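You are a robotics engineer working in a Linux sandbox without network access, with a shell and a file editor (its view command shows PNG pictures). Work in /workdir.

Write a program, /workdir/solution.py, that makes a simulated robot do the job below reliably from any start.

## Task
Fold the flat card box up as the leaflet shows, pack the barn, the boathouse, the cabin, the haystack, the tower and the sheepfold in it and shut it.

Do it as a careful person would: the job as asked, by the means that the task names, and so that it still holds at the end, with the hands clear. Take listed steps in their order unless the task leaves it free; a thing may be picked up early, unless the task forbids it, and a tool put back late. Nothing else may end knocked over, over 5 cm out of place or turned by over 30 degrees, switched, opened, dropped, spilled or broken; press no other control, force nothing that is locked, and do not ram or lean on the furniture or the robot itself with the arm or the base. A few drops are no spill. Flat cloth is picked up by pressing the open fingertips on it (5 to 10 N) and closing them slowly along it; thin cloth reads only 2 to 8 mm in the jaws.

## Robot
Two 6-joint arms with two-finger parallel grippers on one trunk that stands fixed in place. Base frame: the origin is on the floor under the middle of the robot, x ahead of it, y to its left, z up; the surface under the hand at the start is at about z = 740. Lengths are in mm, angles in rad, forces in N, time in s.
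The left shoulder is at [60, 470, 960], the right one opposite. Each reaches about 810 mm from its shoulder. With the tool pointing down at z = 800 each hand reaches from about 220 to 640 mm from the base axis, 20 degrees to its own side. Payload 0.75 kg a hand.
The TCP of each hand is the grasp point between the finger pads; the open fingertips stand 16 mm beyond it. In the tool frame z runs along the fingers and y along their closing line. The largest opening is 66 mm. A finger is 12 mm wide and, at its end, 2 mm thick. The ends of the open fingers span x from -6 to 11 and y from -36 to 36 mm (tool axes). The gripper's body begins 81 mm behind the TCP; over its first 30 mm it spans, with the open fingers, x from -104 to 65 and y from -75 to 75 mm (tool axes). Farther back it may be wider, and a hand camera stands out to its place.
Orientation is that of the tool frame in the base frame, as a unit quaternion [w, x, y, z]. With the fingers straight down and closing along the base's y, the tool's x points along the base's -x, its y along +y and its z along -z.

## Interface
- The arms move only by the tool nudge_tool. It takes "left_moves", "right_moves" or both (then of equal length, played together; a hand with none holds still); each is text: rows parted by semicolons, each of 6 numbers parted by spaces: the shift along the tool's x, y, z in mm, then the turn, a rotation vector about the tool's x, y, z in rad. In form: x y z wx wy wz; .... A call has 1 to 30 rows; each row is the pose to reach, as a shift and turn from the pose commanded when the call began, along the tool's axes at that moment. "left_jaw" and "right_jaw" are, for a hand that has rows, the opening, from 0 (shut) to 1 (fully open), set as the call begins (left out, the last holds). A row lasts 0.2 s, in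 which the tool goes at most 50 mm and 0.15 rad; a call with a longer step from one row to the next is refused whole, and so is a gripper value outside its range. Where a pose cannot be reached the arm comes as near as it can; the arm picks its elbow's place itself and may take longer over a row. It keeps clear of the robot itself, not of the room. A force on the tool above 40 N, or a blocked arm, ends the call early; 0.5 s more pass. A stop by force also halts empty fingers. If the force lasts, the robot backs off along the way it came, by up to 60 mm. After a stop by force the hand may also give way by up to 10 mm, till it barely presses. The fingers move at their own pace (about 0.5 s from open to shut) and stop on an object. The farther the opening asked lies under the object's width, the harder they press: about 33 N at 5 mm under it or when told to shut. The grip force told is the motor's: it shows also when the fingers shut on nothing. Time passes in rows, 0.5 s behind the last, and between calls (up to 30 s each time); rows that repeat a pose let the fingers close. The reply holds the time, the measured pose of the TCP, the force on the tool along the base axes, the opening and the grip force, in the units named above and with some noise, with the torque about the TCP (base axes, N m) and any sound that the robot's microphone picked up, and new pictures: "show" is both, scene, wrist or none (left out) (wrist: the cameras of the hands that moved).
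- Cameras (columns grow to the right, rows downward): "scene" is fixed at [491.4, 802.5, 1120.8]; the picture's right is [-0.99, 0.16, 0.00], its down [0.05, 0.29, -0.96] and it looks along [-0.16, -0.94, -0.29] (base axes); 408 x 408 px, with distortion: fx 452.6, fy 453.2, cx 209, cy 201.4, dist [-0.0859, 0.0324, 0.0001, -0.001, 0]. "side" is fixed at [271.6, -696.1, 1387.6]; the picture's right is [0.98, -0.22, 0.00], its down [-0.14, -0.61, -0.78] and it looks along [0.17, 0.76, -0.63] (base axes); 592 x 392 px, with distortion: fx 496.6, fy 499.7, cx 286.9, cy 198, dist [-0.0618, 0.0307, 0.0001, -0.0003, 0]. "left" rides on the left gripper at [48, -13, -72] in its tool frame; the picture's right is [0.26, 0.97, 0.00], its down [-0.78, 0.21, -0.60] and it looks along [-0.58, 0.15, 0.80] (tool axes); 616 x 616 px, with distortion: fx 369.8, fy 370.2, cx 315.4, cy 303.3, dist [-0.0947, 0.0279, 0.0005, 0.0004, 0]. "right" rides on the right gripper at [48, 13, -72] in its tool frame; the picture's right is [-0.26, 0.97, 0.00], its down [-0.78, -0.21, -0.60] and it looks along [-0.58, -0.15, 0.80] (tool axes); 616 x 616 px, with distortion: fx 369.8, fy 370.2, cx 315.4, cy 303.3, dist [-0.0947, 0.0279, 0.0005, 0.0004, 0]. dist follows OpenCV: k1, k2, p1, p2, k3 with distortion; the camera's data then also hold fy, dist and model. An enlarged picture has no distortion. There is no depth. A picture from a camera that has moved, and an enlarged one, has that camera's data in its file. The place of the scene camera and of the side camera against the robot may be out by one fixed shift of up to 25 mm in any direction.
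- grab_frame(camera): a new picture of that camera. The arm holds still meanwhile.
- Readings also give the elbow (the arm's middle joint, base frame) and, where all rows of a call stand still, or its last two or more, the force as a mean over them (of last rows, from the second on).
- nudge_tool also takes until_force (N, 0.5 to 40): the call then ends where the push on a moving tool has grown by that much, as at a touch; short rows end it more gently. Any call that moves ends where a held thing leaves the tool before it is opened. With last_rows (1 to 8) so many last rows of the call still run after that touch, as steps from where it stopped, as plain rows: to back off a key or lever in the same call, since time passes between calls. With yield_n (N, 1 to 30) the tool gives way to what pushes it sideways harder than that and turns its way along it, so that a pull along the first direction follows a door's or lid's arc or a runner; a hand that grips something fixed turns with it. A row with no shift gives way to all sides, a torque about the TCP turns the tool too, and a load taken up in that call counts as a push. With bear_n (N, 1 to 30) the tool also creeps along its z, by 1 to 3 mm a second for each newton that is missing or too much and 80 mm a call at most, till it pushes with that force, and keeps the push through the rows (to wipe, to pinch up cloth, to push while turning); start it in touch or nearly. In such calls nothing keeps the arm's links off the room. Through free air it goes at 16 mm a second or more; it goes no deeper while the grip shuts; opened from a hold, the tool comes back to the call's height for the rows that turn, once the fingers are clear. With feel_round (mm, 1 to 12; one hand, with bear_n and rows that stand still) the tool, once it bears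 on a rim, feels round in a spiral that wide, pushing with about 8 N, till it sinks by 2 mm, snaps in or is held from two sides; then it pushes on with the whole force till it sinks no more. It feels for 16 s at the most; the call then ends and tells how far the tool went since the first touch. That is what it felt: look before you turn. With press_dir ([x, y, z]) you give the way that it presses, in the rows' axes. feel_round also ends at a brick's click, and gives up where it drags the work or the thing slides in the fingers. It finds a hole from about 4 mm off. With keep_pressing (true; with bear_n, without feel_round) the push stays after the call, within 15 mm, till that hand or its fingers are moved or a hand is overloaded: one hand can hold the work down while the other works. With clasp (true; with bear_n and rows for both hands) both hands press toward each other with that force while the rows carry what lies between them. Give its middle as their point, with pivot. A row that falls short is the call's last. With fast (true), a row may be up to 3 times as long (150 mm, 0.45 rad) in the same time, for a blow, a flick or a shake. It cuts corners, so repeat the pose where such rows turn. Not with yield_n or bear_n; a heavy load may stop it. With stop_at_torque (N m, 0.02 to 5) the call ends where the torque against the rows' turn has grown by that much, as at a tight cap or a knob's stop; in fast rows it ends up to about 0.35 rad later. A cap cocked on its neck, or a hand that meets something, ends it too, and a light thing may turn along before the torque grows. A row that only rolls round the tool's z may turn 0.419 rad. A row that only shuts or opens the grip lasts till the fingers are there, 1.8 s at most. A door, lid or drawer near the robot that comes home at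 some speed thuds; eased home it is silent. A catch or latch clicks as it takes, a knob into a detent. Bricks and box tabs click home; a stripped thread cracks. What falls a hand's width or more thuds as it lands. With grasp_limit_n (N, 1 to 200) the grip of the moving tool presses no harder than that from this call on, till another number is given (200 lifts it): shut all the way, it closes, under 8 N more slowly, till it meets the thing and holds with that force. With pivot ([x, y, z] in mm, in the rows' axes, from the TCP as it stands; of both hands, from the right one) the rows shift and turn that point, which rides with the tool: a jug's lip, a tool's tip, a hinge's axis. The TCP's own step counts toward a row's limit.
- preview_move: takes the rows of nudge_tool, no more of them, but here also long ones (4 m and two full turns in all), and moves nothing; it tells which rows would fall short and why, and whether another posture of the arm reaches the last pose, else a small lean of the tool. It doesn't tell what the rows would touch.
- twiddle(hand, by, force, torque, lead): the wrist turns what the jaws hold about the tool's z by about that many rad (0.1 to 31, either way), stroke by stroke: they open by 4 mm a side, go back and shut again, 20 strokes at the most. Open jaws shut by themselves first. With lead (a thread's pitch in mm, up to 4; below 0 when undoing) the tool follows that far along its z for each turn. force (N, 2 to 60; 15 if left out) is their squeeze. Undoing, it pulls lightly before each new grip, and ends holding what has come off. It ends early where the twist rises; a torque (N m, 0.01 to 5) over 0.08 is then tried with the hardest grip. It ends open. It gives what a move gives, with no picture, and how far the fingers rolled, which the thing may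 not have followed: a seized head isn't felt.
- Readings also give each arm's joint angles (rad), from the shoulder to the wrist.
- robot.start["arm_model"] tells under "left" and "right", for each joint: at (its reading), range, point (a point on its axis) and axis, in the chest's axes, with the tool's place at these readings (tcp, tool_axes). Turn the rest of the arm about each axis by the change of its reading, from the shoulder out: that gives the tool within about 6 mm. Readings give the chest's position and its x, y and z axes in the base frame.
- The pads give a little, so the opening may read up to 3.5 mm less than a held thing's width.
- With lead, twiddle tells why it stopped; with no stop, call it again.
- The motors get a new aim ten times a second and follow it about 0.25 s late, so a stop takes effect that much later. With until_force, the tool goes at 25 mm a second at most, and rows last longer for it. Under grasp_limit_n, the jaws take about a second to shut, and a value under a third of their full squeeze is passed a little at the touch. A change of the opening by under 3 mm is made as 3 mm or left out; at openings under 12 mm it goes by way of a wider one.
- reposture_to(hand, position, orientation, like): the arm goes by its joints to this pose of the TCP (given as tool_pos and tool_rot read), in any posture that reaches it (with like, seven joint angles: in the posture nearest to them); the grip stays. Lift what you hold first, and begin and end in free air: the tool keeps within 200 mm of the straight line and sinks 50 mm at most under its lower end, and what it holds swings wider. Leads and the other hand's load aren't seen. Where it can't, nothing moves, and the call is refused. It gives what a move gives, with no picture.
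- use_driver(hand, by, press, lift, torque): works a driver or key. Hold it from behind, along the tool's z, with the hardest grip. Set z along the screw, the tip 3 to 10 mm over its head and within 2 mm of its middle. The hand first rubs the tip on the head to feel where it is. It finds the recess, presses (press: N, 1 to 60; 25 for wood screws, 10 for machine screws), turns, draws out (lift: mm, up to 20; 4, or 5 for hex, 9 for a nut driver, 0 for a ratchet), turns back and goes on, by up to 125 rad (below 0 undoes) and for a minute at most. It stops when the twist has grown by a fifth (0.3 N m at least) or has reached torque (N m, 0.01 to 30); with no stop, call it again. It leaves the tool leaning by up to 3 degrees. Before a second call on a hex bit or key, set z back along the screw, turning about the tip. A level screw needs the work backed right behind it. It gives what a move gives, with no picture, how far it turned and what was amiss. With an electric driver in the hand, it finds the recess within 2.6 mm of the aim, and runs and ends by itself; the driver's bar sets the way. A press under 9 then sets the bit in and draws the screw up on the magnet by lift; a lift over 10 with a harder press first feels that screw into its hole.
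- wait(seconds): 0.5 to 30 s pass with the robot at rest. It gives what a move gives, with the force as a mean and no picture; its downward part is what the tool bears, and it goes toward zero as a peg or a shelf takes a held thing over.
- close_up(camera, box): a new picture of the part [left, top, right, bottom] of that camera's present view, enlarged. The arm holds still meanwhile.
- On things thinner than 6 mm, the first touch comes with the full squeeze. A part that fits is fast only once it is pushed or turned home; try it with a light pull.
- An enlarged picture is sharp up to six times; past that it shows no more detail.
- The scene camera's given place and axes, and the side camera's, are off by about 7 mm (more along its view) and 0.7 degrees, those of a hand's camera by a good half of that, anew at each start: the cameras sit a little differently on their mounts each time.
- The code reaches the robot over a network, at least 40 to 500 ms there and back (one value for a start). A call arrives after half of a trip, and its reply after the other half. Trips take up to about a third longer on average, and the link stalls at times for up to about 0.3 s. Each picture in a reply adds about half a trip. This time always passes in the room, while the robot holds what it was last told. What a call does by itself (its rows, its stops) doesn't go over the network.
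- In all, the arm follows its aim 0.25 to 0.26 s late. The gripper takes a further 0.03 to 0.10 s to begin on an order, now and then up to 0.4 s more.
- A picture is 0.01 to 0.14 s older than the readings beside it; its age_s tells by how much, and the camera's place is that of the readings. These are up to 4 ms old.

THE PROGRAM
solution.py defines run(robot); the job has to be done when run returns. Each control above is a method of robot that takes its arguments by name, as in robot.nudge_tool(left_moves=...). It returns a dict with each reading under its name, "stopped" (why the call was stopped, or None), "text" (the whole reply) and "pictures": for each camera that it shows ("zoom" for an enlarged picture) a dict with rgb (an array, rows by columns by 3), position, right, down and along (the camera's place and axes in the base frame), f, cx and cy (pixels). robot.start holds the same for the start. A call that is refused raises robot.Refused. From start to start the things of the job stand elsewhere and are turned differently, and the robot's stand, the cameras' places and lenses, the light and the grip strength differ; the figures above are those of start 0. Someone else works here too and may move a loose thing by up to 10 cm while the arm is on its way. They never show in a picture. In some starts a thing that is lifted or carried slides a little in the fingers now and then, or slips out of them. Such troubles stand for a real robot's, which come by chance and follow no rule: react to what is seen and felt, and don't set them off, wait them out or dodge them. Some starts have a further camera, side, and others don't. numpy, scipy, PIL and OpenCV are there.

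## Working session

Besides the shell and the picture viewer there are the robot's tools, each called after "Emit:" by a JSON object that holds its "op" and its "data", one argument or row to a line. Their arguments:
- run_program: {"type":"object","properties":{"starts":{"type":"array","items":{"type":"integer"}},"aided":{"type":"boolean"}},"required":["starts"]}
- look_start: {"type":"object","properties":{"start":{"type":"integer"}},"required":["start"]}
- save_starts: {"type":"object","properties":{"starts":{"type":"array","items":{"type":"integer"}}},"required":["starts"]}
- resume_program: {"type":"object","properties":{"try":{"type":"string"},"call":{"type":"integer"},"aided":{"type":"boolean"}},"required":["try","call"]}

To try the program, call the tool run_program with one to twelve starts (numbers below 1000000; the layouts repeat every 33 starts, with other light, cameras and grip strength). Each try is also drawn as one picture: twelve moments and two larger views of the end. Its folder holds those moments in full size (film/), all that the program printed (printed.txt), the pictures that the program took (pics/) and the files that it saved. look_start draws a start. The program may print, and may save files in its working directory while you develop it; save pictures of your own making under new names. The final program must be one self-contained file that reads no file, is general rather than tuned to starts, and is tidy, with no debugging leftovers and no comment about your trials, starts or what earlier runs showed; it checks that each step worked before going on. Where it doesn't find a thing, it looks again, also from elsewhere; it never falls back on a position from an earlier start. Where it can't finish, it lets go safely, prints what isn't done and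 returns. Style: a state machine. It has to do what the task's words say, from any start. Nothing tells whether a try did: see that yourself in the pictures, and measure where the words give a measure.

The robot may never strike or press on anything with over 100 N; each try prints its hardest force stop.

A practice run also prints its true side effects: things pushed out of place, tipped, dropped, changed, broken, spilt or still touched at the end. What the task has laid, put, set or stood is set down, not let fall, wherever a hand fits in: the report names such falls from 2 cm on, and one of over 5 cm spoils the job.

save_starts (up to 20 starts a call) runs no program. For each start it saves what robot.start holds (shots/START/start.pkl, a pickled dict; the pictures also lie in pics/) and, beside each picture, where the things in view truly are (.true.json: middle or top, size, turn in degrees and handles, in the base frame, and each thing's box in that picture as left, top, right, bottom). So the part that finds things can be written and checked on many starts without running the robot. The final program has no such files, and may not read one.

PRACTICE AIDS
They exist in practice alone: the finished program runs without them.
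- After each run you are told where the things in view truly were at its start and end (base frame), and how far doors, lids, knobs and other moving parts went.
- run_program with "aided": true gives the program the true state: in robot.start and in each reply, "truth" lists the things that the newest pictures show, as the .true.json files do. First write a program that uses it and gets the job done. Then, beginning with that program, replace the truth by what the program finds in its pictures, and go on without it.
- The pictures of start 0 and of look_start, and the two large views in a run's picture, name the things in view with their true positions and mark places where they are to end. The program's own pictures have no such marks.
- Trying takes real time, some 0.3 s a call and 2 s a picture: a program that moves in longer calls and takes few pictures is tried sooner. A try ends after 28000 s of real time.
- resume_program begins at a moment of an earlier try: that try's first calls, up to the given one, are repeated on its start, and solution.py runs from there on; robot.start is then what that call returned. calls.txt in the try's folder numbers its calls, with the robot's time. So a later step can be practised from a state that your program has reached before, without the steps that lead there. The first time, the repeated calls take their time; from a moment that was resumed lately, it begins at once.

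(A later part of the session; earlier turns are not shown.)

```bash
cd /workdir && cat fin/e_fold.py
```

```text
# ------------------------------------------------------------------------------------- folding
# Creased card springs back by some two fifths, so each panel is bent far beyond its place and held there.
# All poses here are in the box's frame.  `way` is +1 for the right (far) side of the box, -1 for the left.

PRESSING = tool(lean(0, -35), Y)


def upright(swing):
    """The jaws along y and the camera towards the robot, with the fingertips swung towards +y."""
    return tool(-in_yz(90 + swing), -X)


def drag_blank(rig, blank, places):
    """Slide the blank through places on the table, under a fingertip of each hand."""
    rig.frame = np.eye(4)
    rots = {"left": tool(lean(0, -33), Y), "right": tool(lean(0, 25), -Y)}
    across = np.linspace(-1, 1, 13) * (35 if blank.angles.any() else 65)
    behind_ears = max(blank["left front ear"], blank["right front ear"]) > 0

    def stray(spot):
        return max(abs(apply(on_table(*place), spot)[0] - 372) for place in [blank.place] + places)

    spots = {hand: min(grid(across, ys, 5).reshape(-1, 3), key=stray)
             for hand, ys in (("left", (140, 105)), ("right", [-15] if behind_ears else (-55, -100)))}

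    def at(hand, place, height=0):
        return tip_at(rots[hand], apply(on_table(*place), spots[hand]) + height * Z)

    rig.travel({hand: at(hand, blank.place, 130) for hand in HANDS}, dict.fromkeys(HANDS, 0))
    rig.move_both({hand: [at(hand, blank.place, 12)] for hand in HANDS})
    rig.move_both({hand: [at(hand, blank.place), (at(hand, blank.place), -11 * Z)] for hand in HANDS}, step=4)
    for start, end in zip([blank.place] + places, places):
        pulls = {hand: 4 * unit((at(hand, end) - at(hand, start))[:3, 3]) - 11 * Z for hand in HANDS}
        rig.move_both({hand: [(at(hand, start + share * (end - start)), pulls[hand])
                              for share in np.linspace(0, 1, 6)] for hand in HANDS}, step=9, rest=2)
    lags = {hand: np.clip((at(hand, end) - rig.pose(hand))[:3, 3] * [1, 1, 0], -15, 15) for hand in HANDS}
    rig.move_both({hand: [(shift(*lags[hand]) @ at(hand, end), pulls[hand])] for hand in HANDS}, step=4, rest=2)
    rig.move_both({hand: [rig.pose(hand), shift(0, 0, 130) @ rig.pose(hand)] for hand in HANDS})


def hold_down(rig, x, y, force, width=OPEN):
    """Press the box to the table with both fingertips of the left hand."""
    def at(height):
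        return tip_at(PRESSING, (x, y, height))

    if rig.tip("left")[2] > 30:
        rig.travel({"left": at(120)}, {"left": width})
    else:
        rig.rise("left", 18)
    rig.move("left", at(15))
    rig.move("left", at(5), step=4)
    rig.move("left", (at(5), force[2] * Z), (at(5), force), frozen=True)


def fold_side(rig, box, way, bend):
    """Hook a side's edge off the table, get a finger under it and roll it over the floor."""
    angle = box[side_name(way)]
    out, crease = way * X, vec(81.5 * way, -50, 0)
    rot = tool(lean(-13 * way, 0), Y)
    finger = finger_towards(rot, out)

    def at(point):
        return tip_at(rot, crease + point, finger, OPEN)

    def spoke(a):
        return cos(a) * out + sin(a) * Z

    def behind(a):
        low = 49 * spoke(a) + min(11, 49 * sin(a) - 2) * rot[:, 2]
        share = np.clip((a - 45) / 35, 0, 1)
        return (1 - share) * low + share * 38 * spoke(a) + CARD / 2 * (Z - spoke(a + 90))

    def pushing(a):
        return at(behind(a)), 4 * spoke(a + 90) - 3 * (a < 50) * spoke(a)

    if angle < 9:
        hold_down(rig, -22 * way, -24, vec(7 * way, 0, -24), 50)
    rig.travel({"right": at(59 * out + 110 * Z)}, {"right": OPEN})
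    if angle < 9:
        for push in (14, 16, 18):
            rig.move("right", at(59 * out + 25 * Z), at(55 * out + 10 * Z))
            rig.move("right", at(54 * out + Z), step=3)
            rig.move("right", at(54 * out - 5 * Z), step=3, rest=1, frozen=True)
            level = np.clip(rig.tip("right", finger)[2], -3, 2) * Z
            rig.move("right", (at(48.5 * out + level), -push * out - 6 * Z), step=3, frozen=True)
            rig.move("right", *[(at(48.5 * spoke(a) + level), min(3, 0.2 * a) * spoke(a + 90) - push * spoke(a))
                                for a in np.linspace(0, 34, 9)[1:]], step=4)
            rig.wait(1.5)
            if np.linalg.norm(rig.tip("right", finger) - crease) > 44:
                break
        else:
            return
        angle = 12
        rig.move("right", at(59 * out + 22 * Z), step=6)
    angle = min(angle, 60)
    rig.move("right", at(behind(angle) + 8 * out + 12 * Z), at(behind(angle) + 7 * out), step=8)
    hold_down(rig, -18 * way, 52, vec(2 * way, 0, -20), 50)
    rig.move("right", *map(pushing, np.linspace(angle, bend, 22)), step=6, rest=2)
    aim = bend
    for _ in range(3):
        tip = rig.tip("right", finger) - crease - CARD / 2 * Z
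        short = bend - angle_of(tip @ out, tip[2]) - 2.3
        if short < 1.5:
            break
        aim += min(short, 10)
        rig.move("right", pushing(aim), rest=2)
    rig.wait(6)
    rig.move("right", *[at(behind(a)) for a in np.linspace(bend - 10, 70, 6)], step=8)


def side_name(way, part="side"):
    return ("right " if way > 0 else "left ") + part


def fold_front_ear(rig, box, way, bend):
    """Take a front ear between the loose jaws and swing it in."""
    angle = box[side_name(way, "front ear")]

    def along(a):
        return vec(-way * sin(a), -cos(a), 0)

    def at(a, aside=0, height=24, side=88):
        heading = np.clip(a, -10, 150)
        point = vec(way * (81.5 + 24 * cos(side) / sin(side)), -73.4, height) + 44 * along(a)
        return tip_at(tool(-Z, way * along(heading)), point + aside * along(heading + 90))

    side = box[side_name(way)]
    hold_down(rig, 0, 135, -20 * Z)
    rig.travel({"right": at(angle, 0, 110, side)}, {"right": 36})
    rig.move("right", at(angle, 0, 24, side))
    if angle < 0:
        rig.move("right", *[at(a, 14) for a in np.linspace(angle, 0, 4)], step=8)
    angle = max(angle, 0)
    rig.move("right", at(angle), jaw=8, rest=1)
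    rig.move("right", *map(at, np.linspace(angle, bend, 20)), step=8, swing=0.14)
    rig.wait(6)
    rig.move("right", *map(at, np.linspace(bend, 90, 8)), step=8, swing=0.14)
    rig.move("right", at(90), at(90, 0, 90), jaw=25)


def near_finger(y, z, swing, width=OPEN):
    """The upright tool with the tip of its finger on the -y side at a point."""
    return tip_at(upright(swing), (0, y, z), -1, width)


def far_finger(y, z, swing, width=OPEN):
    return tip_at(upright(swing), (0, y, z), 1, width)


def raise_front_wall(rig, box):
    """Lift the box by a side, get a finger under the front, raise it and crease the wall's top."""
    def at(y, z, swing):
        """While it leans low, the hand keeps to the robot's side, away from what stands on the table."""
        low = np.clip((swing - 35) / 10, 0, 1)
        return tip_at(turn(Z, -28 * low) @ upright(swing), (-10 - 35 * low, y, z), -1, OPEN)

    def under(a, radius, swing):
        return at(-76.5 - radius * cos(a) - 1.5 * sin(a), 1.5 + radius * sin(a), swing)

    def side_at(height):
        return tip_at(tool(lean(0, -15), Y), (-81.5, -10, height))

    rig.travel({"left": side_at(120), "right": at(-200, 130, 25)}, {"left": 30, "right": OPEN})
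    rig.move_both({"left": [side_at(60), side_at(24)], "right": [at(-200, 50, 35), at(-200, 12, 45)]})
    rig.move("left", side_at(24), jaw=0, rest=2)
    rig.move("right", at(-198, 5, 45), step=4)
    rig.move("left", side_at(50), step=8)
    rig.move("right", at(-166, 5, 45), step=8)
    rig.move("left", side_at(27), step=6)
    rig.move("left", side_at(27), side_at(27), side_at(27), side_at(80), jaw=30)
    hold_down(rig, 0, 60, vec(0, -3, -20))
    rig.move("right", *[under(*step) for step in ((15, 90, 45), (30, 88, 40), (45, 85, 35), (60, 80, 30),
                                                  (75, 75, 25), (90, 72, 20))], step=7)
    rig.move("right", *[(at(-78 + 22 * sin(a), 50.6 + 22 * cos(a) + 1.5 * sin(a), 20), 8 * in_yz(-a))
                        for a in (0, 15, 30, 45, 60)], step=4)
    rig.wait(3)
    rig.move("right", at(-80, 70, 20), at(-130, 60, 25), at(-170, 75, 30), at(-190, 130, 30), step=12)


def roll_front_wall(rig, box):
    """Roll the inner wall over the ears, squeeze it till its tabs are over their slots, and press them home.

    The tabs scrape over the floor; rocking the jaws forward lifts them, and rocking back lowers them.
    """
    def squeeze(swing, grip):
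        rig.move("right", (near_finger(-78, 7, swing, 12), -2 * Z), jaw=0, swing=0.025, rest=4, grasp_limit_n=grip)

    def outside(wall, radius=40):
        """For a wall whose creases are all bent already: one finger behind it, the other over the inner wall."""
        _, y, z = vec(0, -76.5, 1.5) + radius * in_yz(180 - wall) + 6 * in_yz(270 - wall)
        return near_finger(y, z, 0.85 * (90 - wall), 42)

    hold_down(rig, 0, 105, vec(0, -3, -18))
    if box["wall top"] + box["inner wall"] < 55:
        rig.travel({"right": far_finger(-165, 150, 30, 56)}, {"right": 56})
        rig.move("right", far_finger(-165, 90, 35, 56), far_finger(-150, 80, 35, 56))
        rig.move("right", *[far_finger(*step, 56) for step in ((-115, 84, 35), (-80, 92, 35), (-55, 89, 32), (-39, 75, 20),
                                                               (-33, 63, 8), (-31, 52, 0), (-31, 36, 0))], step=6)
    else:
        wall = min(box["front wall"], 90)
        rig.travel({"right": shift(0, 0, 50) @ outside(wall, 100)}, {"right": 42})
        rig.move("right", outside(wall, 100), outside(wall, 46), *map(outside, np.linspace(wall, 90, 8)), step=6)
    for y, z, width, swing in ((-83, 28, 46, 0), (-79, 18, 37, -2), (-78.5, 6, 32, -3), (-78, 6, 24, -3)):
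        rig.move("right", (near_finger(y, z, swing, width), -3 * Z), jaw=width, step=3, rest=2)
    for _ in range(4):
        squeeze(-3, 200)
        squeeze(5, 200)
        if rig.arms["right"].width < 11.5:
            break
        squeeze(-3, 4)
    squeeze(-3, 200)
    for grip in (12, 3):
        squeeze(-3, grip)
    rig.move("right", rig.pose("right"), jaw=40, rest=3, grasp_limit_n=200)
    rig.rise("right", 62)
    rig.move("right", tip_at(upright(0), (0, -70.5, 60)), jaw=0, rest=2)
    rig.move("right", (tip_at(upright(0), (0, -70.5, 52)), -22 * Z), step=3, rest=3)


FRONT_PINCH = tip_at(upright(0), (0, -73.5, 15))


def pinch_front_wall(rig):
    """Hold the box down by its front wall with the right hand."""
    rig.travel({"right": shift(0, 0, 110) @ FRONT_PINCH}, {"right": 30})
    rig.move("right", FRONT_PINCH)
    rig.move("right", FRONT_PINCH, jaw=0, rest=2)
    rig.move("right", (FRONT_PINCH, -15 * Z))


def slide_box(rig, box, place):
    """Lead the pinched box to a place."""
    there = inverse(box.frame()) @ on_table(*place) @ FRONT_PINCH
    rig.move("right", (rig.aim("right"), -3 * Z), (there, -3 * Z), (there, -15 * Z), step=8, swing=0.05)


def let_go_front_wall(rig):
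    rig.move("right", rig.pose("right"))
    rig.move("right", shift(0, 0, 3) @ rig.pose("right"), jaw=28, rest=2)
    rig.rise("right", 70)


def fold_back_ear(rig, box, way, bend):
    """Sweep a back ear in with the shut jaws."""
    def at(a, height=30):
        leading = vec(-10.6 * np.clip(3 * cos(a), -1, 1), 8.25 - 11.75 * np.clip(3 * sin(a), -1, 1))
        x, y = vec(81.5, 73.4) + 42 * in_xy(a + 90)[:2] + 1.5 * in_xy(a)[:2] - leading
        return tip_at(tool(lean(way * np.clip(-a / 4, 0, 12), -25), Y), (way * x, y, height))

    start = box[side_name(way, "back ear")] - 24
    rig.travel({"left": at(start, 110)}, {"left": 0})
    rig.move("left", at(start))
    rig.move("left", *[(at(a), -3 * vec(way * cos(a), sin(a), 0)) for a in np.linspace(start + 12, bend, 22)], step=9)
    rig.wait(6)
    rig.move("left", *map(at, np.linspace(bend - 10, 70, 7)), at(70, 80), step=10)


def on_lid(wall, lid, along, inside=-1.5, x=0):
    """A point of the lid, for these angles of the back wall and of the lid's crease, from which `along` counts."""
    return vec(x, 76.5, 1.5) + 49.2 * in_yz(wall) + along * in_yz(wall + lid) + inside * in_yz(wall + lid + 90)


def lid_slope(box):
    _, y, z = apply(inverse(box.frame()) @ box.panel_poses()[NUMBER["lid"]], (0, 240, 1.5))
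    return angle_of(y - 76.5, z - 1.5)


def raise_back_wall(rig, box):
    """Tip the box forward by its front wall, get a finger under the lid and raise it with the back wall."""
    def at(y, z):
        return far_finger(y, z, -45)

    def under(slope, along=166):
        return at(*on_lid(slope, 0, along)[1:])

    slope = max(10, lid_slope(box) - 5)
    if slope < 12:
        rig.travel({"left": at(326, 110)}, {"left": OPEN})
        rig.move("left", at(326, 8))
        tipped = shift(0, -78, 0) @ pose(turn(X, 7)) @ shift(0, 78, 0) @ FRONT_PINCH
        rig.move("right", (tipped, -5 * Z), step=3, swing=0.03)
        rig.move("left", at(288, 8), step=10)
        rig.move("right", (FRONT_PINCH, -15 * Z), step=3, swing=0.04)
    else:
        rig.travel({"left": shift(0, 0, 60) @ under(slope, 215)}, {"left": OPEN})
        rig.move("left", under(slope, 215))
    rig.move("left", *map(under, np.linspace(slope, 100, 10)), step=14)
    rig.wait(4)
    rig.move("left", *map(under, np.arange(90, 39, -10)), under(40, 205), step=16)


def fold_wing(rig, box, way, width):
    """Roll a wing up between the jaws, then squeeze it down on the lid till the jaws are so wide."""
    rest, angle = lid_slope(box), box[side_name(way, "lid wing")]

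    def pinching(a, along=103):
        spoke = way * cos(a) * X + sin(a) * in_yz(rest + 90)
        return tip_at(tool(-in_yz(rest), -way * spoke), on_lid(rest, 0, along, 0, way * 77) + 33 * spoke)

    def astride(x, opening, roll, slope=70, along=103):
        inside, pitch = in_yz(slope + 90), roll * (0.25 if way > 0 else 0.38)
        rot = tool(-in_yz(slope - pitch), -cos(roll) * X + way * sin(roll) * inside)
        across = rot[:, 1] * finger_towards(rot, inside)
        outer = on_lid(slope, 0, along, -1.5 - 5 * sin(roll), way * (x - opening * abs(across[0])))
        return tip_at(rot, outer + across * opening / 2)

    if angle < 35:
        rig.travel({"left": pinching(angle, 225)}, {"left": 60})
        rig.move("left", pinching(angle))
        rig.move("left", pinching(angle), jaw=0, rest=2)
        rig.move("left", *map(pinching, np.linspace(angle, 108, 15)), swing=0.14)
        rig.wait(2)
        rig.move("left", *map(pinching, np.linspace(108, 62, 7)), swing=0.14)
        rig.move("left", pinching(62), pinching(62, 205), jaw=30)
    rig.travel({"left": astride(125, OPEN, 56, rest - 7, 215)}, {"left": OPEN})
    rig.move("left", astride(125, OPEN, 56, rest - 7), *[astride(120, OPEN, 56, s) for s in np.linspace(rest, 70, 4)])
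    for x, opening, roll in ((72, OPEN, 56), (62, 44, 45), (52, 30, 25), (43, width, 0)):
        rig.move("left", astride(x, opening, roll), jaw=opening, step=8)
    rig.wait(5.5)
    rig.move("left", *[astride(40, 52, 0, s) for s in np.linspace(70, rest, 4)], astride(40, 52, 0, rest, 215), jaw=52)


def fold_flap(rig, box, bend):
    """Crease the lid's flap half way: it has to stay springy, since its friction keeps the lid shut."""
    rest, angle = vec(box["back wall"], box["lid"]), box["lid flap"]

    def at(a, radius=14):
        """The lid is drawn back where the flap would point too far forward."""
        excess = np.clip(0.5 * (a - 80), 0, 18) + rest[1] * np.clip((a - 10) / 50, 0, 1)
        wall, lid = rest - excess * unit(rest) / unit(rest).sum()
        return tip_at(upright(wall + lid + a - 90), on_lid(wall, lid, 142.9, 0) + radius * in_yz(wall + lid + a))

    rig.travel({"left": at(angle, 85)}, {"left": 60})
    rig.move("left", at(angle))
    rig.move("left", at(angle), jaw=0, rest=2)
    rig.move("left", *map(at, np.linspace(angle, bend, 14)), swing=0.14)
    rig.wait(4)
    rig.move("left", *map(at, np.linspace(bend, 60, 6)), swing=0.14)
    rig.move("left", at(60), at(60, 70), jaw=30)


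def spanning(other, width, gape, alongs, inside=-1.5):
    """The point over the closing lid that lies a jaws' width from the other fingertip."""
    return min((on_lid(90, 90 - gape, along, inside) for along in alongs),
               key=lambda point: abs(np.linalg.norm(point - other) - width))


def swing_lid(rig, box):
    """While the right hand holds the front down, the left swings the lid over and stays astride its crease.

    The fingertip slides down the lid as it pushes, which keeps the box from tipping.  Tells whether it went well.
    """
    def behind(slope, off=0):
        wall = min(slope - box["lid"], 90)
        _, y, z = on_lid(wall, slope - wall, np.interp(slope, (40, 90, 138), (125, 102, 60)), -1.5 - off)
        swing = -np.degrees(np.arccos(np.clip((85 - y) / 62, 0.42, 1)))
        return near_finger(y, z, swing, 62), (off == 0) * 2.5 * in_yz(slope + 90)

    def astride(y):
        _, lid_y, lid_z = spanning(vec(0, y, 43), 62, 29, np.arange(20, 80, 0.25))
        return near_finger(lid_y, lid_z, angle_of(lid_z - 43, y - lid_y) - 90, 62), 2.5 * in_yz(-120)

    def on_front(y, z):
        return far_finger(y, z, 39, 16)

    rest = box["back wall"] + box["lid"]
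    pushes = [behind(slope) for slope in np.linspace(rest + 3, 138, 12)]
    around = [shift(0, 100, 130) @ behind(rest, 25)[0], shift(0, 70, 30) @ behind(rest, 25)[0], behind(rest, 25)]
    rig.travel({"right": on_front(-85, 130), "left": around[0]}, {"right": 16, "left": 62})
    rig.move("right", on_front(-77, 72), on_front(-75, 58))
    rig.move("right", on_front(-75, 53), step=3)
    rig.move("right", (on_front(-75, 52.5), -18 * Z), (on_front(-75, 52.5), 3 * Y - 20 * Z), frozen=True)
    rig.move("left", *around[1:])
    rig.move("left", *pushes, step=9, rest=2)
    swung = gap(rig.pose("left"), rig.aim("left"))[0] < 9 and rig.tip("right", 1)[2] > 45
    if not swung:
        rig.move("left", *pushes[::-1], *around[::-1], step=12)
    rig.move("right", rig.pose("right"))
    rig.move("right", on_front(-77, 59), on_front(-120, 85), far_finger(-120, 170, 35, 16), step=12)
    if swung:
        rig.move("left", astride(80), astride(77), step=6, rest=2)
    return swung


def tuck_flap(rig, box):
    """One fingertip bends the flap in behind the front wall; the other then presses the lid down flush."""
    rest, width = box["lid flap"], 47

    def on_flap(gape, flap, off=0):
        heading = 180 - gape + flap
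        near = on_lid(90, 90 - gape, 142.9, 0) + 28 * in_yz(heading) + (1.5 + off) * in_yz(heading - 90)
        hover = np.interp(flap, (85, 105), (6, 0)) + off
        far = spanning(near, width, gape, np.arange(30, 130, 0.25), -1.5 - hover)
        push = 0.07 * max(flap - rest, 0) * in_yz(heading + 90) - (gape < 20) * Z
        return near_finger(*near[1:], angle_of(*(far - near)[1:]), width), push

    rig.move("right", on_flap(27, rest, 35), on_flap(27, rest, 6), jaw=width)
    for bend in (110, 118):
        rig.move("right", *[on_flap(27, a) for a in np.linspace(rest, bend, 8)], step=4, rest=1)
        rig.move("right", on_flap(22, bend), on_flap(17, bend), on_flap(12.5, bend), step=4, rest=2)
        _, y, z = rig.tip("right", 1)
        if angle_of(76.5 - y, z - 52.2) < 16.5:
            rig.move("right", (far_finger(y, z, 12, width), -Z), (far_finger(y - 1, z - 2, 0, width), -2 * Z), swing=0.06)
            to_wall = min(y + 73, OPEN)
            rig.move("right", *[(far_finger(y - 2, height, 0, to_wall), -push * Z)
                                for height, push in ((z - 3, 2), (58, 3), (52.2, 4), (52.2, 8))], jaw=to_wall, step=3, rest=3)
            return
        rig.move("right", on_flap(27, bend - 15), on_flap(27, rest, 6), step=6)


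def let_go_lid(rig):
    """The hands leave by ways that are free also if the lid springs open."""
    left = rig.pose("left")
    rig.move("left", shift(0, 10, 5) @ left, shift(0, 70, 50) @ left, shift(0, 130, 170) @ left, step=14)
    right = rig.pose("right")
    rig.move("right", right, shift(0, 0, 12) @ right, step=3)
    rig.move("right", shift(0, -50, 60) @ right, shift(0, -70, 150) @ right)


def shut_lid(rig, box):
    if swing_lid(rig, box):
        tuck_flap(rig, box)
        let_go_lid(rig)


def press_lid(rig, box):
    """Press home a lid whose flap is already behind the front wall."""
    def at(height):
        return tip_at(upright(0), (0, -40, height))

    top = on_lid(box["back wall"], box["lid"], 118)[2]
    rig.travel({"right": at(150)}, {"right": 0})
    rig.move("right", at(top + 10))
    rig.move("right", (at(top), -2 * Z), (at(52.2), -4 * Z), (at(52.2), -10 * Z), step=3, rest=3)
    rig.move("right", at(65), step=3)
```

```bash
cd /workdir && cat fin/f_things.py
```

```text
# ------------------------------------------------------------------------- the things to pack

# Sizes, and colours as (warm, green, light) against the table.  A thing's place is (x, y, yaw) in the base frame.
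Thing = namedtuple("Thing", "length width height eaves colours")
THINGS = {
    "barn": Thing(38, 24, 24, 14, [(1.15, -0.3, -0.9), (0.9, -0.24, -1.4)]),
    "boathouse": Thing(34, 22, 24, 14, [(-0.66, -0.04, -0.6), (-0.4, -0.04, -1.1)]),
    "cabin": Thing(28, 20, 22, 13, [(0.05, 0.35, -0.55), (0.15, 0.27, -1.0)]),
    "haystack": Thing(28, 28, 24, 14, [(1.05, 0.37, 0.1), (1.15, 0.33, -0.6)]),
    "tower": Thing(30, 24, 22, 22, [(-0.02, -0.06, -0.8), (0.1, -0.06, -1.5)]),
    "sheepfold": Thing(34, 24, 17, 17, [(0.14, 0.01, -0.4), (0.26, 0.01, -0.9), (0.42, -0.04, -1.3)]),
}
BACKGROUNDS = {
    "table": [(0, 0, 0), (0, 0, -0.3)],
    "card": [(0.42, 0.04, 0.1), (0.55, 0.05, -0.3), (0.68, 0.05, -0.8)],
    "paper": [(0.06, 0, 0.4)],
}


def corners_of(name):
    length, width, height, eaves, _ = THINGS[name]
    if length == width:
        return np.array([length / 2 * in_xy(a) + z * Z for a in range(0, 360, 30) for z in (0, eaves)] + [height * Z])
    return np.array([(x * length / 2, y * width / 2, z) for x in (-1, 1)
                     for y, z in ((-1, 0), (1, 0), (-1, eaves), (1, eaves), (0, height))])


def likenesses(picture):
    """For each thing and background, how much each pixel has its colour (0 to 1)."""
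    grey = (np.abs(picture.warm) < 0.06) & (np.abs(picture.green) < 0.03) & (picture.clear > 0)
    level = np.percentile(picture.light[grey if grey.any() else ...], 40)
    scale = np.float32([1, 3, 0.55])
    pixels = cv2.GaussianBlur(np.dstack([picture.warm, picture.green, picture.light - level]), (0, 0), 1) * scale
    colours = {**{name: thing.colours for name, thing in THINGS.items()}, **BACKGROUNDS}
    near = {name: sum(1 / (0.003 + np.sum((pixels - np.float32(c) * scale) ** 2, axis=2)) ** 2 for c in shades)
            for name, shades in colours.items()}
    total = sum(near.values())
    shares = {name: (value / total).astype(np.float32) for name, value in near.items()}
    variance = cv2.blur(picture.light ** 2, (9, 9)) - cv2.blur(picture.light, (9, 9)) ** 2
    rough = shares["sheepfold"] * np.clip(variance / 0.06 ** 2, 0, 1) * picture.clear      # stone, in part as grey as the table
    filled = cv2.morphologyEx(rough, cv2.MORPH_CLOSE, cv2.getStructuringElement(cv2.MORPH_ELLIPSE, (19, 19)))
    shares["sheepfold"] = filled * (shares["sheepfold"] + shares["table"])
    shares["tower"] += 0.5 * shares["barn"]                                                # it has a red foot
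    return shares


class Survey:
    """What some pictures show of the table round the box and of the box's floor."""

    def __init__(self, box):
        self.box, self.pictures, self.shares = box, [], []
        self.xs, self.ys = np.arange(220, 860, 4.0), np.arange(-480, 440, 4.0)
        self.views = []

    def add(self, pictures):
        for picture in pictures:
            self.pictures.append(picture)
            self.shares.append(likenesses(picture))
            self.views.append(self.view(picture, grid(self.xs, self.ys, TABLE_Z + 11)))
        return self

    def view(self, picture, points):
        """Pixels of a grid of points, and weights that grow with nearness and are 0 where a point is hidden."""
        eye = picture.camera()[:3, 3]
        pixels, distance = picture.project(points), np.linalg.norm(points - eye, axis=2)
        unhidden = self.box.depths(eye, points.reshape(-1, 3)).reshape(distance.shape) > distance
        weights = sample(picture.clear, pixels) * unhidden * (eye[2] - TABLE_Z) * 300 / distance ** 2
        return pixels, weights.astype(np.float32)

    def spots(self, name):
        """Where the thing's colour forms a spot of about its size, the likeliest first."""
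        total = weight = 0
        for shares, (pixels, weights) in zip(self.shares, self.views):
            like = sample(shares[name], pixels) * (weights > 0)
            weights = cv2.blur(weights, (5, 5))
            total = total + weights * (cv2.blur(like, (5, 5)) - cv2.blur(like, (17, 17)))
            weight = weight + weights
        scores = (total / (weight + 0.3)).astype(np.float32)
        rows, columns = np.nonzero((scores >= cv2.dilate(scores, np.ones((9, 9)))) & (scores > 0.1))
        return [vec(self.xs[columns[i]], self.ys[rows[i]]) for i in np.argsort(-scores[rows, columns])[:5]]

    def match(self, name, near, yaws=range(0, 180, 6)):
        """The place near a point where the thing's outline fits best, and how well (0 to 1)."""
        thing, half, leeway = THINGS[name], 42, 14
        middle = vec(*near[:2], TABLE_Z + CARD * self.box.holds(near) + thing.height / 2)
        steps = np.arange(-half - leeway, half + leeway + 1)
        patches = []
        for picture, shares in zip(self.pictures, self.shares):
            pixels, weights = self.view(picture, middle + grid(steps, steps, 0))
            if weights[half:-half, half:-half].any():
                patches.append((picture.camera()[:3, 3] - middle, sample(shares[name], pixels) * weights, weights))
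        best = (None, 0)
        for yaw in (yaws if thing.length > thing.width else yaws[:1]) if patches else []:
            corners = corners_of(name) @ turn(Z, yaw).T - thing.height / 2 * Z
            sums = 0
            for eye, like, weights in patches:
                cast = eye + (corners - eye) * eye[2] / (eye[2] - corners[:, 2:])
                inside = np.zeros((2 * half + 1,) * 2, np.float32)
                cv2.fillConvexPoly(inside, cv2.convexHull(np.int32(16 * (cast[:, :2] + half))), 1, shift=4)
                ring = cv2.dilate(inside, np.ones((11, 11))) - inside
                sums = sums + np.array([cv2.matchTemplate(image, shape / shape.sum(), cv2.TM_CCORR)
                                        for shape in (inside, ring) for image in (like, weights)])
            within = sums[0] / (np.maximum(sums[1], 0.8 * sums[1].max()) + 0.05)
            _, quality, _, cell = cv2.minMaxLoc(within - (sums[2] + 0.05) / (sums[3] + 0.05))
            if quality > best[1]:
                best = vec(*(middle[:2] + cell - leeway), yaw), quality
        return best

    def find(self):
        """The places of the things that show; of two that claim one place, the better fit has it."""
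        fits = [(*self.match(name, spot), name) for name in THINGS for spot in self.spots(name)]
        places = {}
        for place, quality, name in sorted(fits, key=lambda fit: -fit[1]):
            if quality > 0.42 and name not in places and all(
                    np.linalg.norm((place - other)[:2]) > 15 for other in places.values()):
                places[name] = place
        return places

    def furniture(self, places):
        """Points of space taken by what stands round about, from the ground that no picture shows bare.

        Leaflets lean away from the robot; all else counts as upright.  On the left the table ends, so only paper counts there.
        """
        def votes(images, points):
            pixels = [p.project(points) for p in self.pictures]
            return sum((sample(p.clear, at) > 0.5) & (sample(image, at) > 0.7)
                       for p, image, at in zip(self.pictures, images, pixels))

        def solid(mask):
            return cv2.morphologyEx(np.uint8(mask), cv2.MORPH_OPEN, np.ones((3, 3)))

        ground = grid(self.xs[::2], self.ys[::2], TABLE_Z + 8)
        bare = [cv2.blur(shares["table"], (5, 5)) for shares in self.shares]
        shown = votes([p.clear for p in self.pictures], ground)
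        paper = votes([cv2.morphologyEx(s["paper"], cv2.MORPH_CLOSE, np.ones((45, 45))) for s in self.shares], ground)
        covered = (shown > 1) & (votes(bare, ground) == 0)
        for place in places.values():
            covered &= np.linalg.norm(ground[..., :2] - place[:2], axis=2) > 26
        leaning = cv2.morphologyEx(solid(covered & (paper >= shown / 2)), cv2.MORPH_CLOSE, np.ones((5, 5)))
        upright = solid(covered & (ground[..., 1] < self.box.place[1] - 120) & (cv2.dilate(leaning, np.ones((7, 7))) == 0))
        layers = []
        for height in range(0, 200, 10):
            layers.append(ground[(leaning > 0) | (upright > 0) & (height < 110)] + height * Z)
            leaning = np.roll(leaning, 1, axis=1) * (np.arange(leaning.shape[1]) > 0)
        return np.vstack(layers)


# ------------------------------------------------------------------------------------- packing
# All poses here are in the base frame.  Costs weigh what makes a grasp unsure against how close it comes to things.

GRIP_POINT = vec(2.5, 0, 10)
SLOTS = np.array([(x, y) for x in (-44, 0, 44) for y in (-22, 30)])

# The hand as balls (x, y, z, radius, the room they want), in the tool frame; the finger is the one at +y, shut.
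FINGER_BALLS = np.array([(x, 1 + 0.24 * min(s, 52), 16 - s, 1 + 0.24 * min(s, 52), 2.5 + 0.07 * s)
                         for s in (1, 5, 10, 16, 24, 34, 48, 68) for x in np.linspace(-2.5 - 0.2 * s, 6 + 0.04 * s, 4)])
BODY_BALLS = np.array([(x, y, -88, 18, 10) for x in (-18, 8) for y in np.linspace(-61, 61, 6)]
                      + [(46, y, -82, 20, 10) for y in (-5, 5)] + [(0, 0, z, 40, 10) for z in (-125, -160, -200)]
                      + [(x, y, -112, 24, 10) for x in (-55, -78, -98) for y in (-8, 8)])

Grasp = namedtuple("Grasp", "cost name hand pose opening tilt")


def hull_points(name):
    corners = corners_of(name)
    return np.vstack([share * corners + (1 - share) * corner for corner in corners for share in (0.25, 0.5, 1)])


def cheapest(options, rest_of_cost):
    """The option (cost, ...) that is cheapest with the rest of its cost, which is only worked out where it matters."""
    best = (np.inf, None)
    for cost, *option in sorted(options, key=lambda option: option[0]):
        if cost >= best[0]:
            break
        best = min(best, (cost + rest_of_cost(best[0] - cost, *option), option), key=lambda pair: pair[0])
    return best


class Planner:
    """Plans how one thing is picked up and set down, with all else in the way."""

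    def __init__(self, rig, box, furniture, places, name):
        self.rig, self.box, self.name, self.place = rig, box, name, places[name]
        self.others = [place for other, place in places.items() if other != name]
        things = [apply(shift(0, 0, CARD * box.holds(place)) @ on_table(*place), hull_points(other))
                  for other, place in places.items() if other != name]
        self.obstacles = cKDTree(np.vstack([box.walls(), furniture, *things]))

    def cost(self, hand, poses, opening, limit=np.inf, load=np.zeros((0, 5))):
        """The cost of the worst of some poses: 25 where a ball touches; at the limit the rest is left out."""
        arm = self.rig.arms[hand]
        finger = FINGER_BALLS + (0, opening / 2, 0, 0, 0)
        balls = np.vstack([finger, finger * (1, -1, 1, 1, 1), load, BODY_BALLS])
        radii, wanted = np.vstack([balls[:, 3:], [(35, 10)] * 4]).T
        worst = 0
        for goal in poses:
            q, room = arm.reach(goal)
            if room < 5 or worst >= limit:
                return np.inf
            elbow, wrist = arm.chain(q + arm.offset)[2][2:4]
            centres = np.vstack([apply(goal, balls[:, :3]), np.linspace(wrist, elbow, 7)[1:5]])
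            stand = np.hypot(np.maximum(centres[:, 0] - 180, 0), np.maximum(centres[:, 2] - 833, 0))
            distance = np.minimum(self.obstacles.query(centres, distance_upper_bound=55)[0] - 1.5, stand)
            distance = np.minimum(distance, np.where(wanted >= 10, centres[:, 2] - TABLE_Z, np.inf))
            closeness = np.clip(1 - (distance - radii) / wanted, 0, 4).max()
            worst = max(worst, 25 * closeness ** 2 + 0.2 * max(0, 25 - room) + 8 * (q[4] < 0.2))
        return worst

    def grasp(self):
        """The best grasp: across or along the thing, tilted about the closing line, and skewed or rolled if it must be."""
        thing, (x, y, yaw) = THINGS[self.name], self.place
        if thing.length > thing.width:
            ways = [(yaw + across + skew, size + 0.3 * abs(skew), 0.02 * skew ** 2 + 2 * (across % 180 == 0))
                    for across, size in zip((0, 90, 180, 270), (thing.length, thing.width) * 2)
                    for skew in (0, -13, 13, -25, 25)]
        else:
            ways = [(heading, thing.width, 0) for heading in range(0, 360, 15)]

        def pose_of(heading, tilt, roll):
            rot = tool(-Z, in_xy(heading + 90)) @ turn(Y, tilt) @ turn(X, roll)
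            height = 3 + 6 * cos(tilt) + 5 * sin(abs(tilt)) + 20 * sin(abs(roll)) + CARD * self.box.holds(self.place)
            return pose(rot, vec(x, y, TABLE_Z + height) - rot @ GRIP_POINT)

        def rest_of_cost(limit, hand, opening, *angles):
            there = pose_of(*angles)
            poses = [there] + [there @ shift(0, 0, -back) for back in (20, 80)] + [shift(0, 0, up) @ there for up in (30, 70)]
            return self.cost(hand, poses, opening, limit)

        options = [(cost + 0.004 * tilt ** 2 + 0.04 * roll ** 2 + 4 * (play < 12) + (hand == "left"),
                    hand, size + play, heading, tilt, roll)
                   for hand in HANDS for heading, size, cost in ways for play in (16, 9)
                   for tilt in range(-48, 49, 8) for roll in (0, -12, 12)]
        cost, option = cheapest(options, rest_of_cost)
        return option and Grasp(cost, self.name, option[0], pose_of(*option[2:]), option[1], option[3])

    def load(self, grasp):
        """The held thing as balls in the tool frame."""
        length, width, height, *_ = THINGS[self.name]
        middles = [((length - width) / 2 * end, 0, height / 2) for end in (-1, 1)]
        return np.array([(*p, width / 2 + 1, 6) for p in apply(inverse(grasp.pose) @ on_table(*self.place), middles)])

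    def set_down(self, grasp):
        """The tool pose that stands the held thing on a free spot of the box's floor, and the spot."""
        corners = apply(inverse(grasp.pose) @ on_table(*self.place), corners_of(self.name))
        load, opening = self.load(grasp), self.rig.arms[grasp.hand].width + 10

        def pose_of(spot, heading, untilt):
            rot = turn(Z, heading) @ grasp.pose[:3, :3] @ turn(Y, untilt)
            turned = corners @ rot.T
            return pose(rot, vec(*(spot - turned.mean(axis=0))[:2], TABLE_Z + CARD + 0.5 - turned[:, 2].min()))

        def rest_of_cost(limit, *option):
            return self.cost(grasp.hand, [shift(0, 0, up) @ pose_of(*option) for up in (0, 25, 70)], opening, limit, load)

        spots = [(np.linalg.norm(SLOTS - spot[:2], axis=1).min(), apply(self.box.frame(), spot))
                 for spot in grid(np.linspace(-44, 44, 9), np.linspace(-22, 30, 5), 0).reshape(-1, 3)]
        options = [(0.5 * off + 0.015 * untilt ** 2 + 0.01 * abs(heading), spot, heading, untilt)
                   for off, spot in spots if all(np.linalg.norm((spot - other)[:2]) > 30 for other in self.others)
                   for heading in range(-180, 180, 15) for untilt in range(-24, 25, 8) if abs(grasp.tilt + untilt) <= 40]
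        cost, option = cheapest(options, rest_of_cost)
        if not option:
            raise Trouble(f"there is no room for the {self.name}")
        return pose_of(*option), option[0]

    def carry(self, grasp, end):
        """The lowest free way from where the hand is to above the end pose."""
        start = self.rig.aim(grasp.hand)

        def way(height):
            first = self.rig.within_reach(grasp.hand, shift(0, 0, max(0, (grasp.pose - start)[2, 3] + height)) @ start)
            return [first] + self.rig.route(grasp.hand, first, self.rig.within_reach(grasp.hand, shift(0, 0, height) @ end), 14)

        def rest_of_cost(limit, height):
            return self.cost(grasp.hand, way(height), grasp.opening, limit, self.load(grasp))

        option = cheapest([(0.08 * height, height) for height in (70, 100, 130, 165, 200)], rest_of_cost)[1]
        return way(*option or [200])


PARKED = {"left": pose(tool(lean(15, -25), -X), (280, 250, 1010)), "right": pose(tool(lean(15, 30), -X), (280, -300, 990))}


def hover(rig, grasp):
    """Park the other hand and bring the jaws before the thing, where their camera sees it."""
    before = grasp.pose @ shift(0, 0, -80)
    for hand in HANDS:
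        rig.rise(hand, TABLE_Z + 200)
    rig.travel({**PARKED, grasp.hand: shift(0, 0, TABLE_Z + 220 - before[2, 3]) @ before}, {grasp.hand: grasp.opening})
    rig.move(grasp.hand, before, step=30, rest=1)


def close_on(rig, grasp):
    """Tells whether the jaws hold something."""
    rig.move(grasp.hand, grasp.pose @ shift(0, 0, -20), grasp.pose, step=10, rest=1)
    rig.move(grasp.hand, grasp.pose, jaw=0, rest=5, grasp_limit_n=18)
    return rig.arms[grasp.hand].width > 10


def release(rig, hand, there):
    """Lower the held thing till the tool is at a pose, and leave it there."""
    rig.move(hand, shift(0, 0, 15) @ there)
    rig.move(hand, there, step=5, rest=1)
    rig.move(hand, rig.aim(hand), jaw=rig.arms[hand].width + 10, rest=3, grasp_limit_n=200)
    rig.move(hand, shift(0, 0, 25) @ there, shift(0, 0, 70) @ there, step=12)
```

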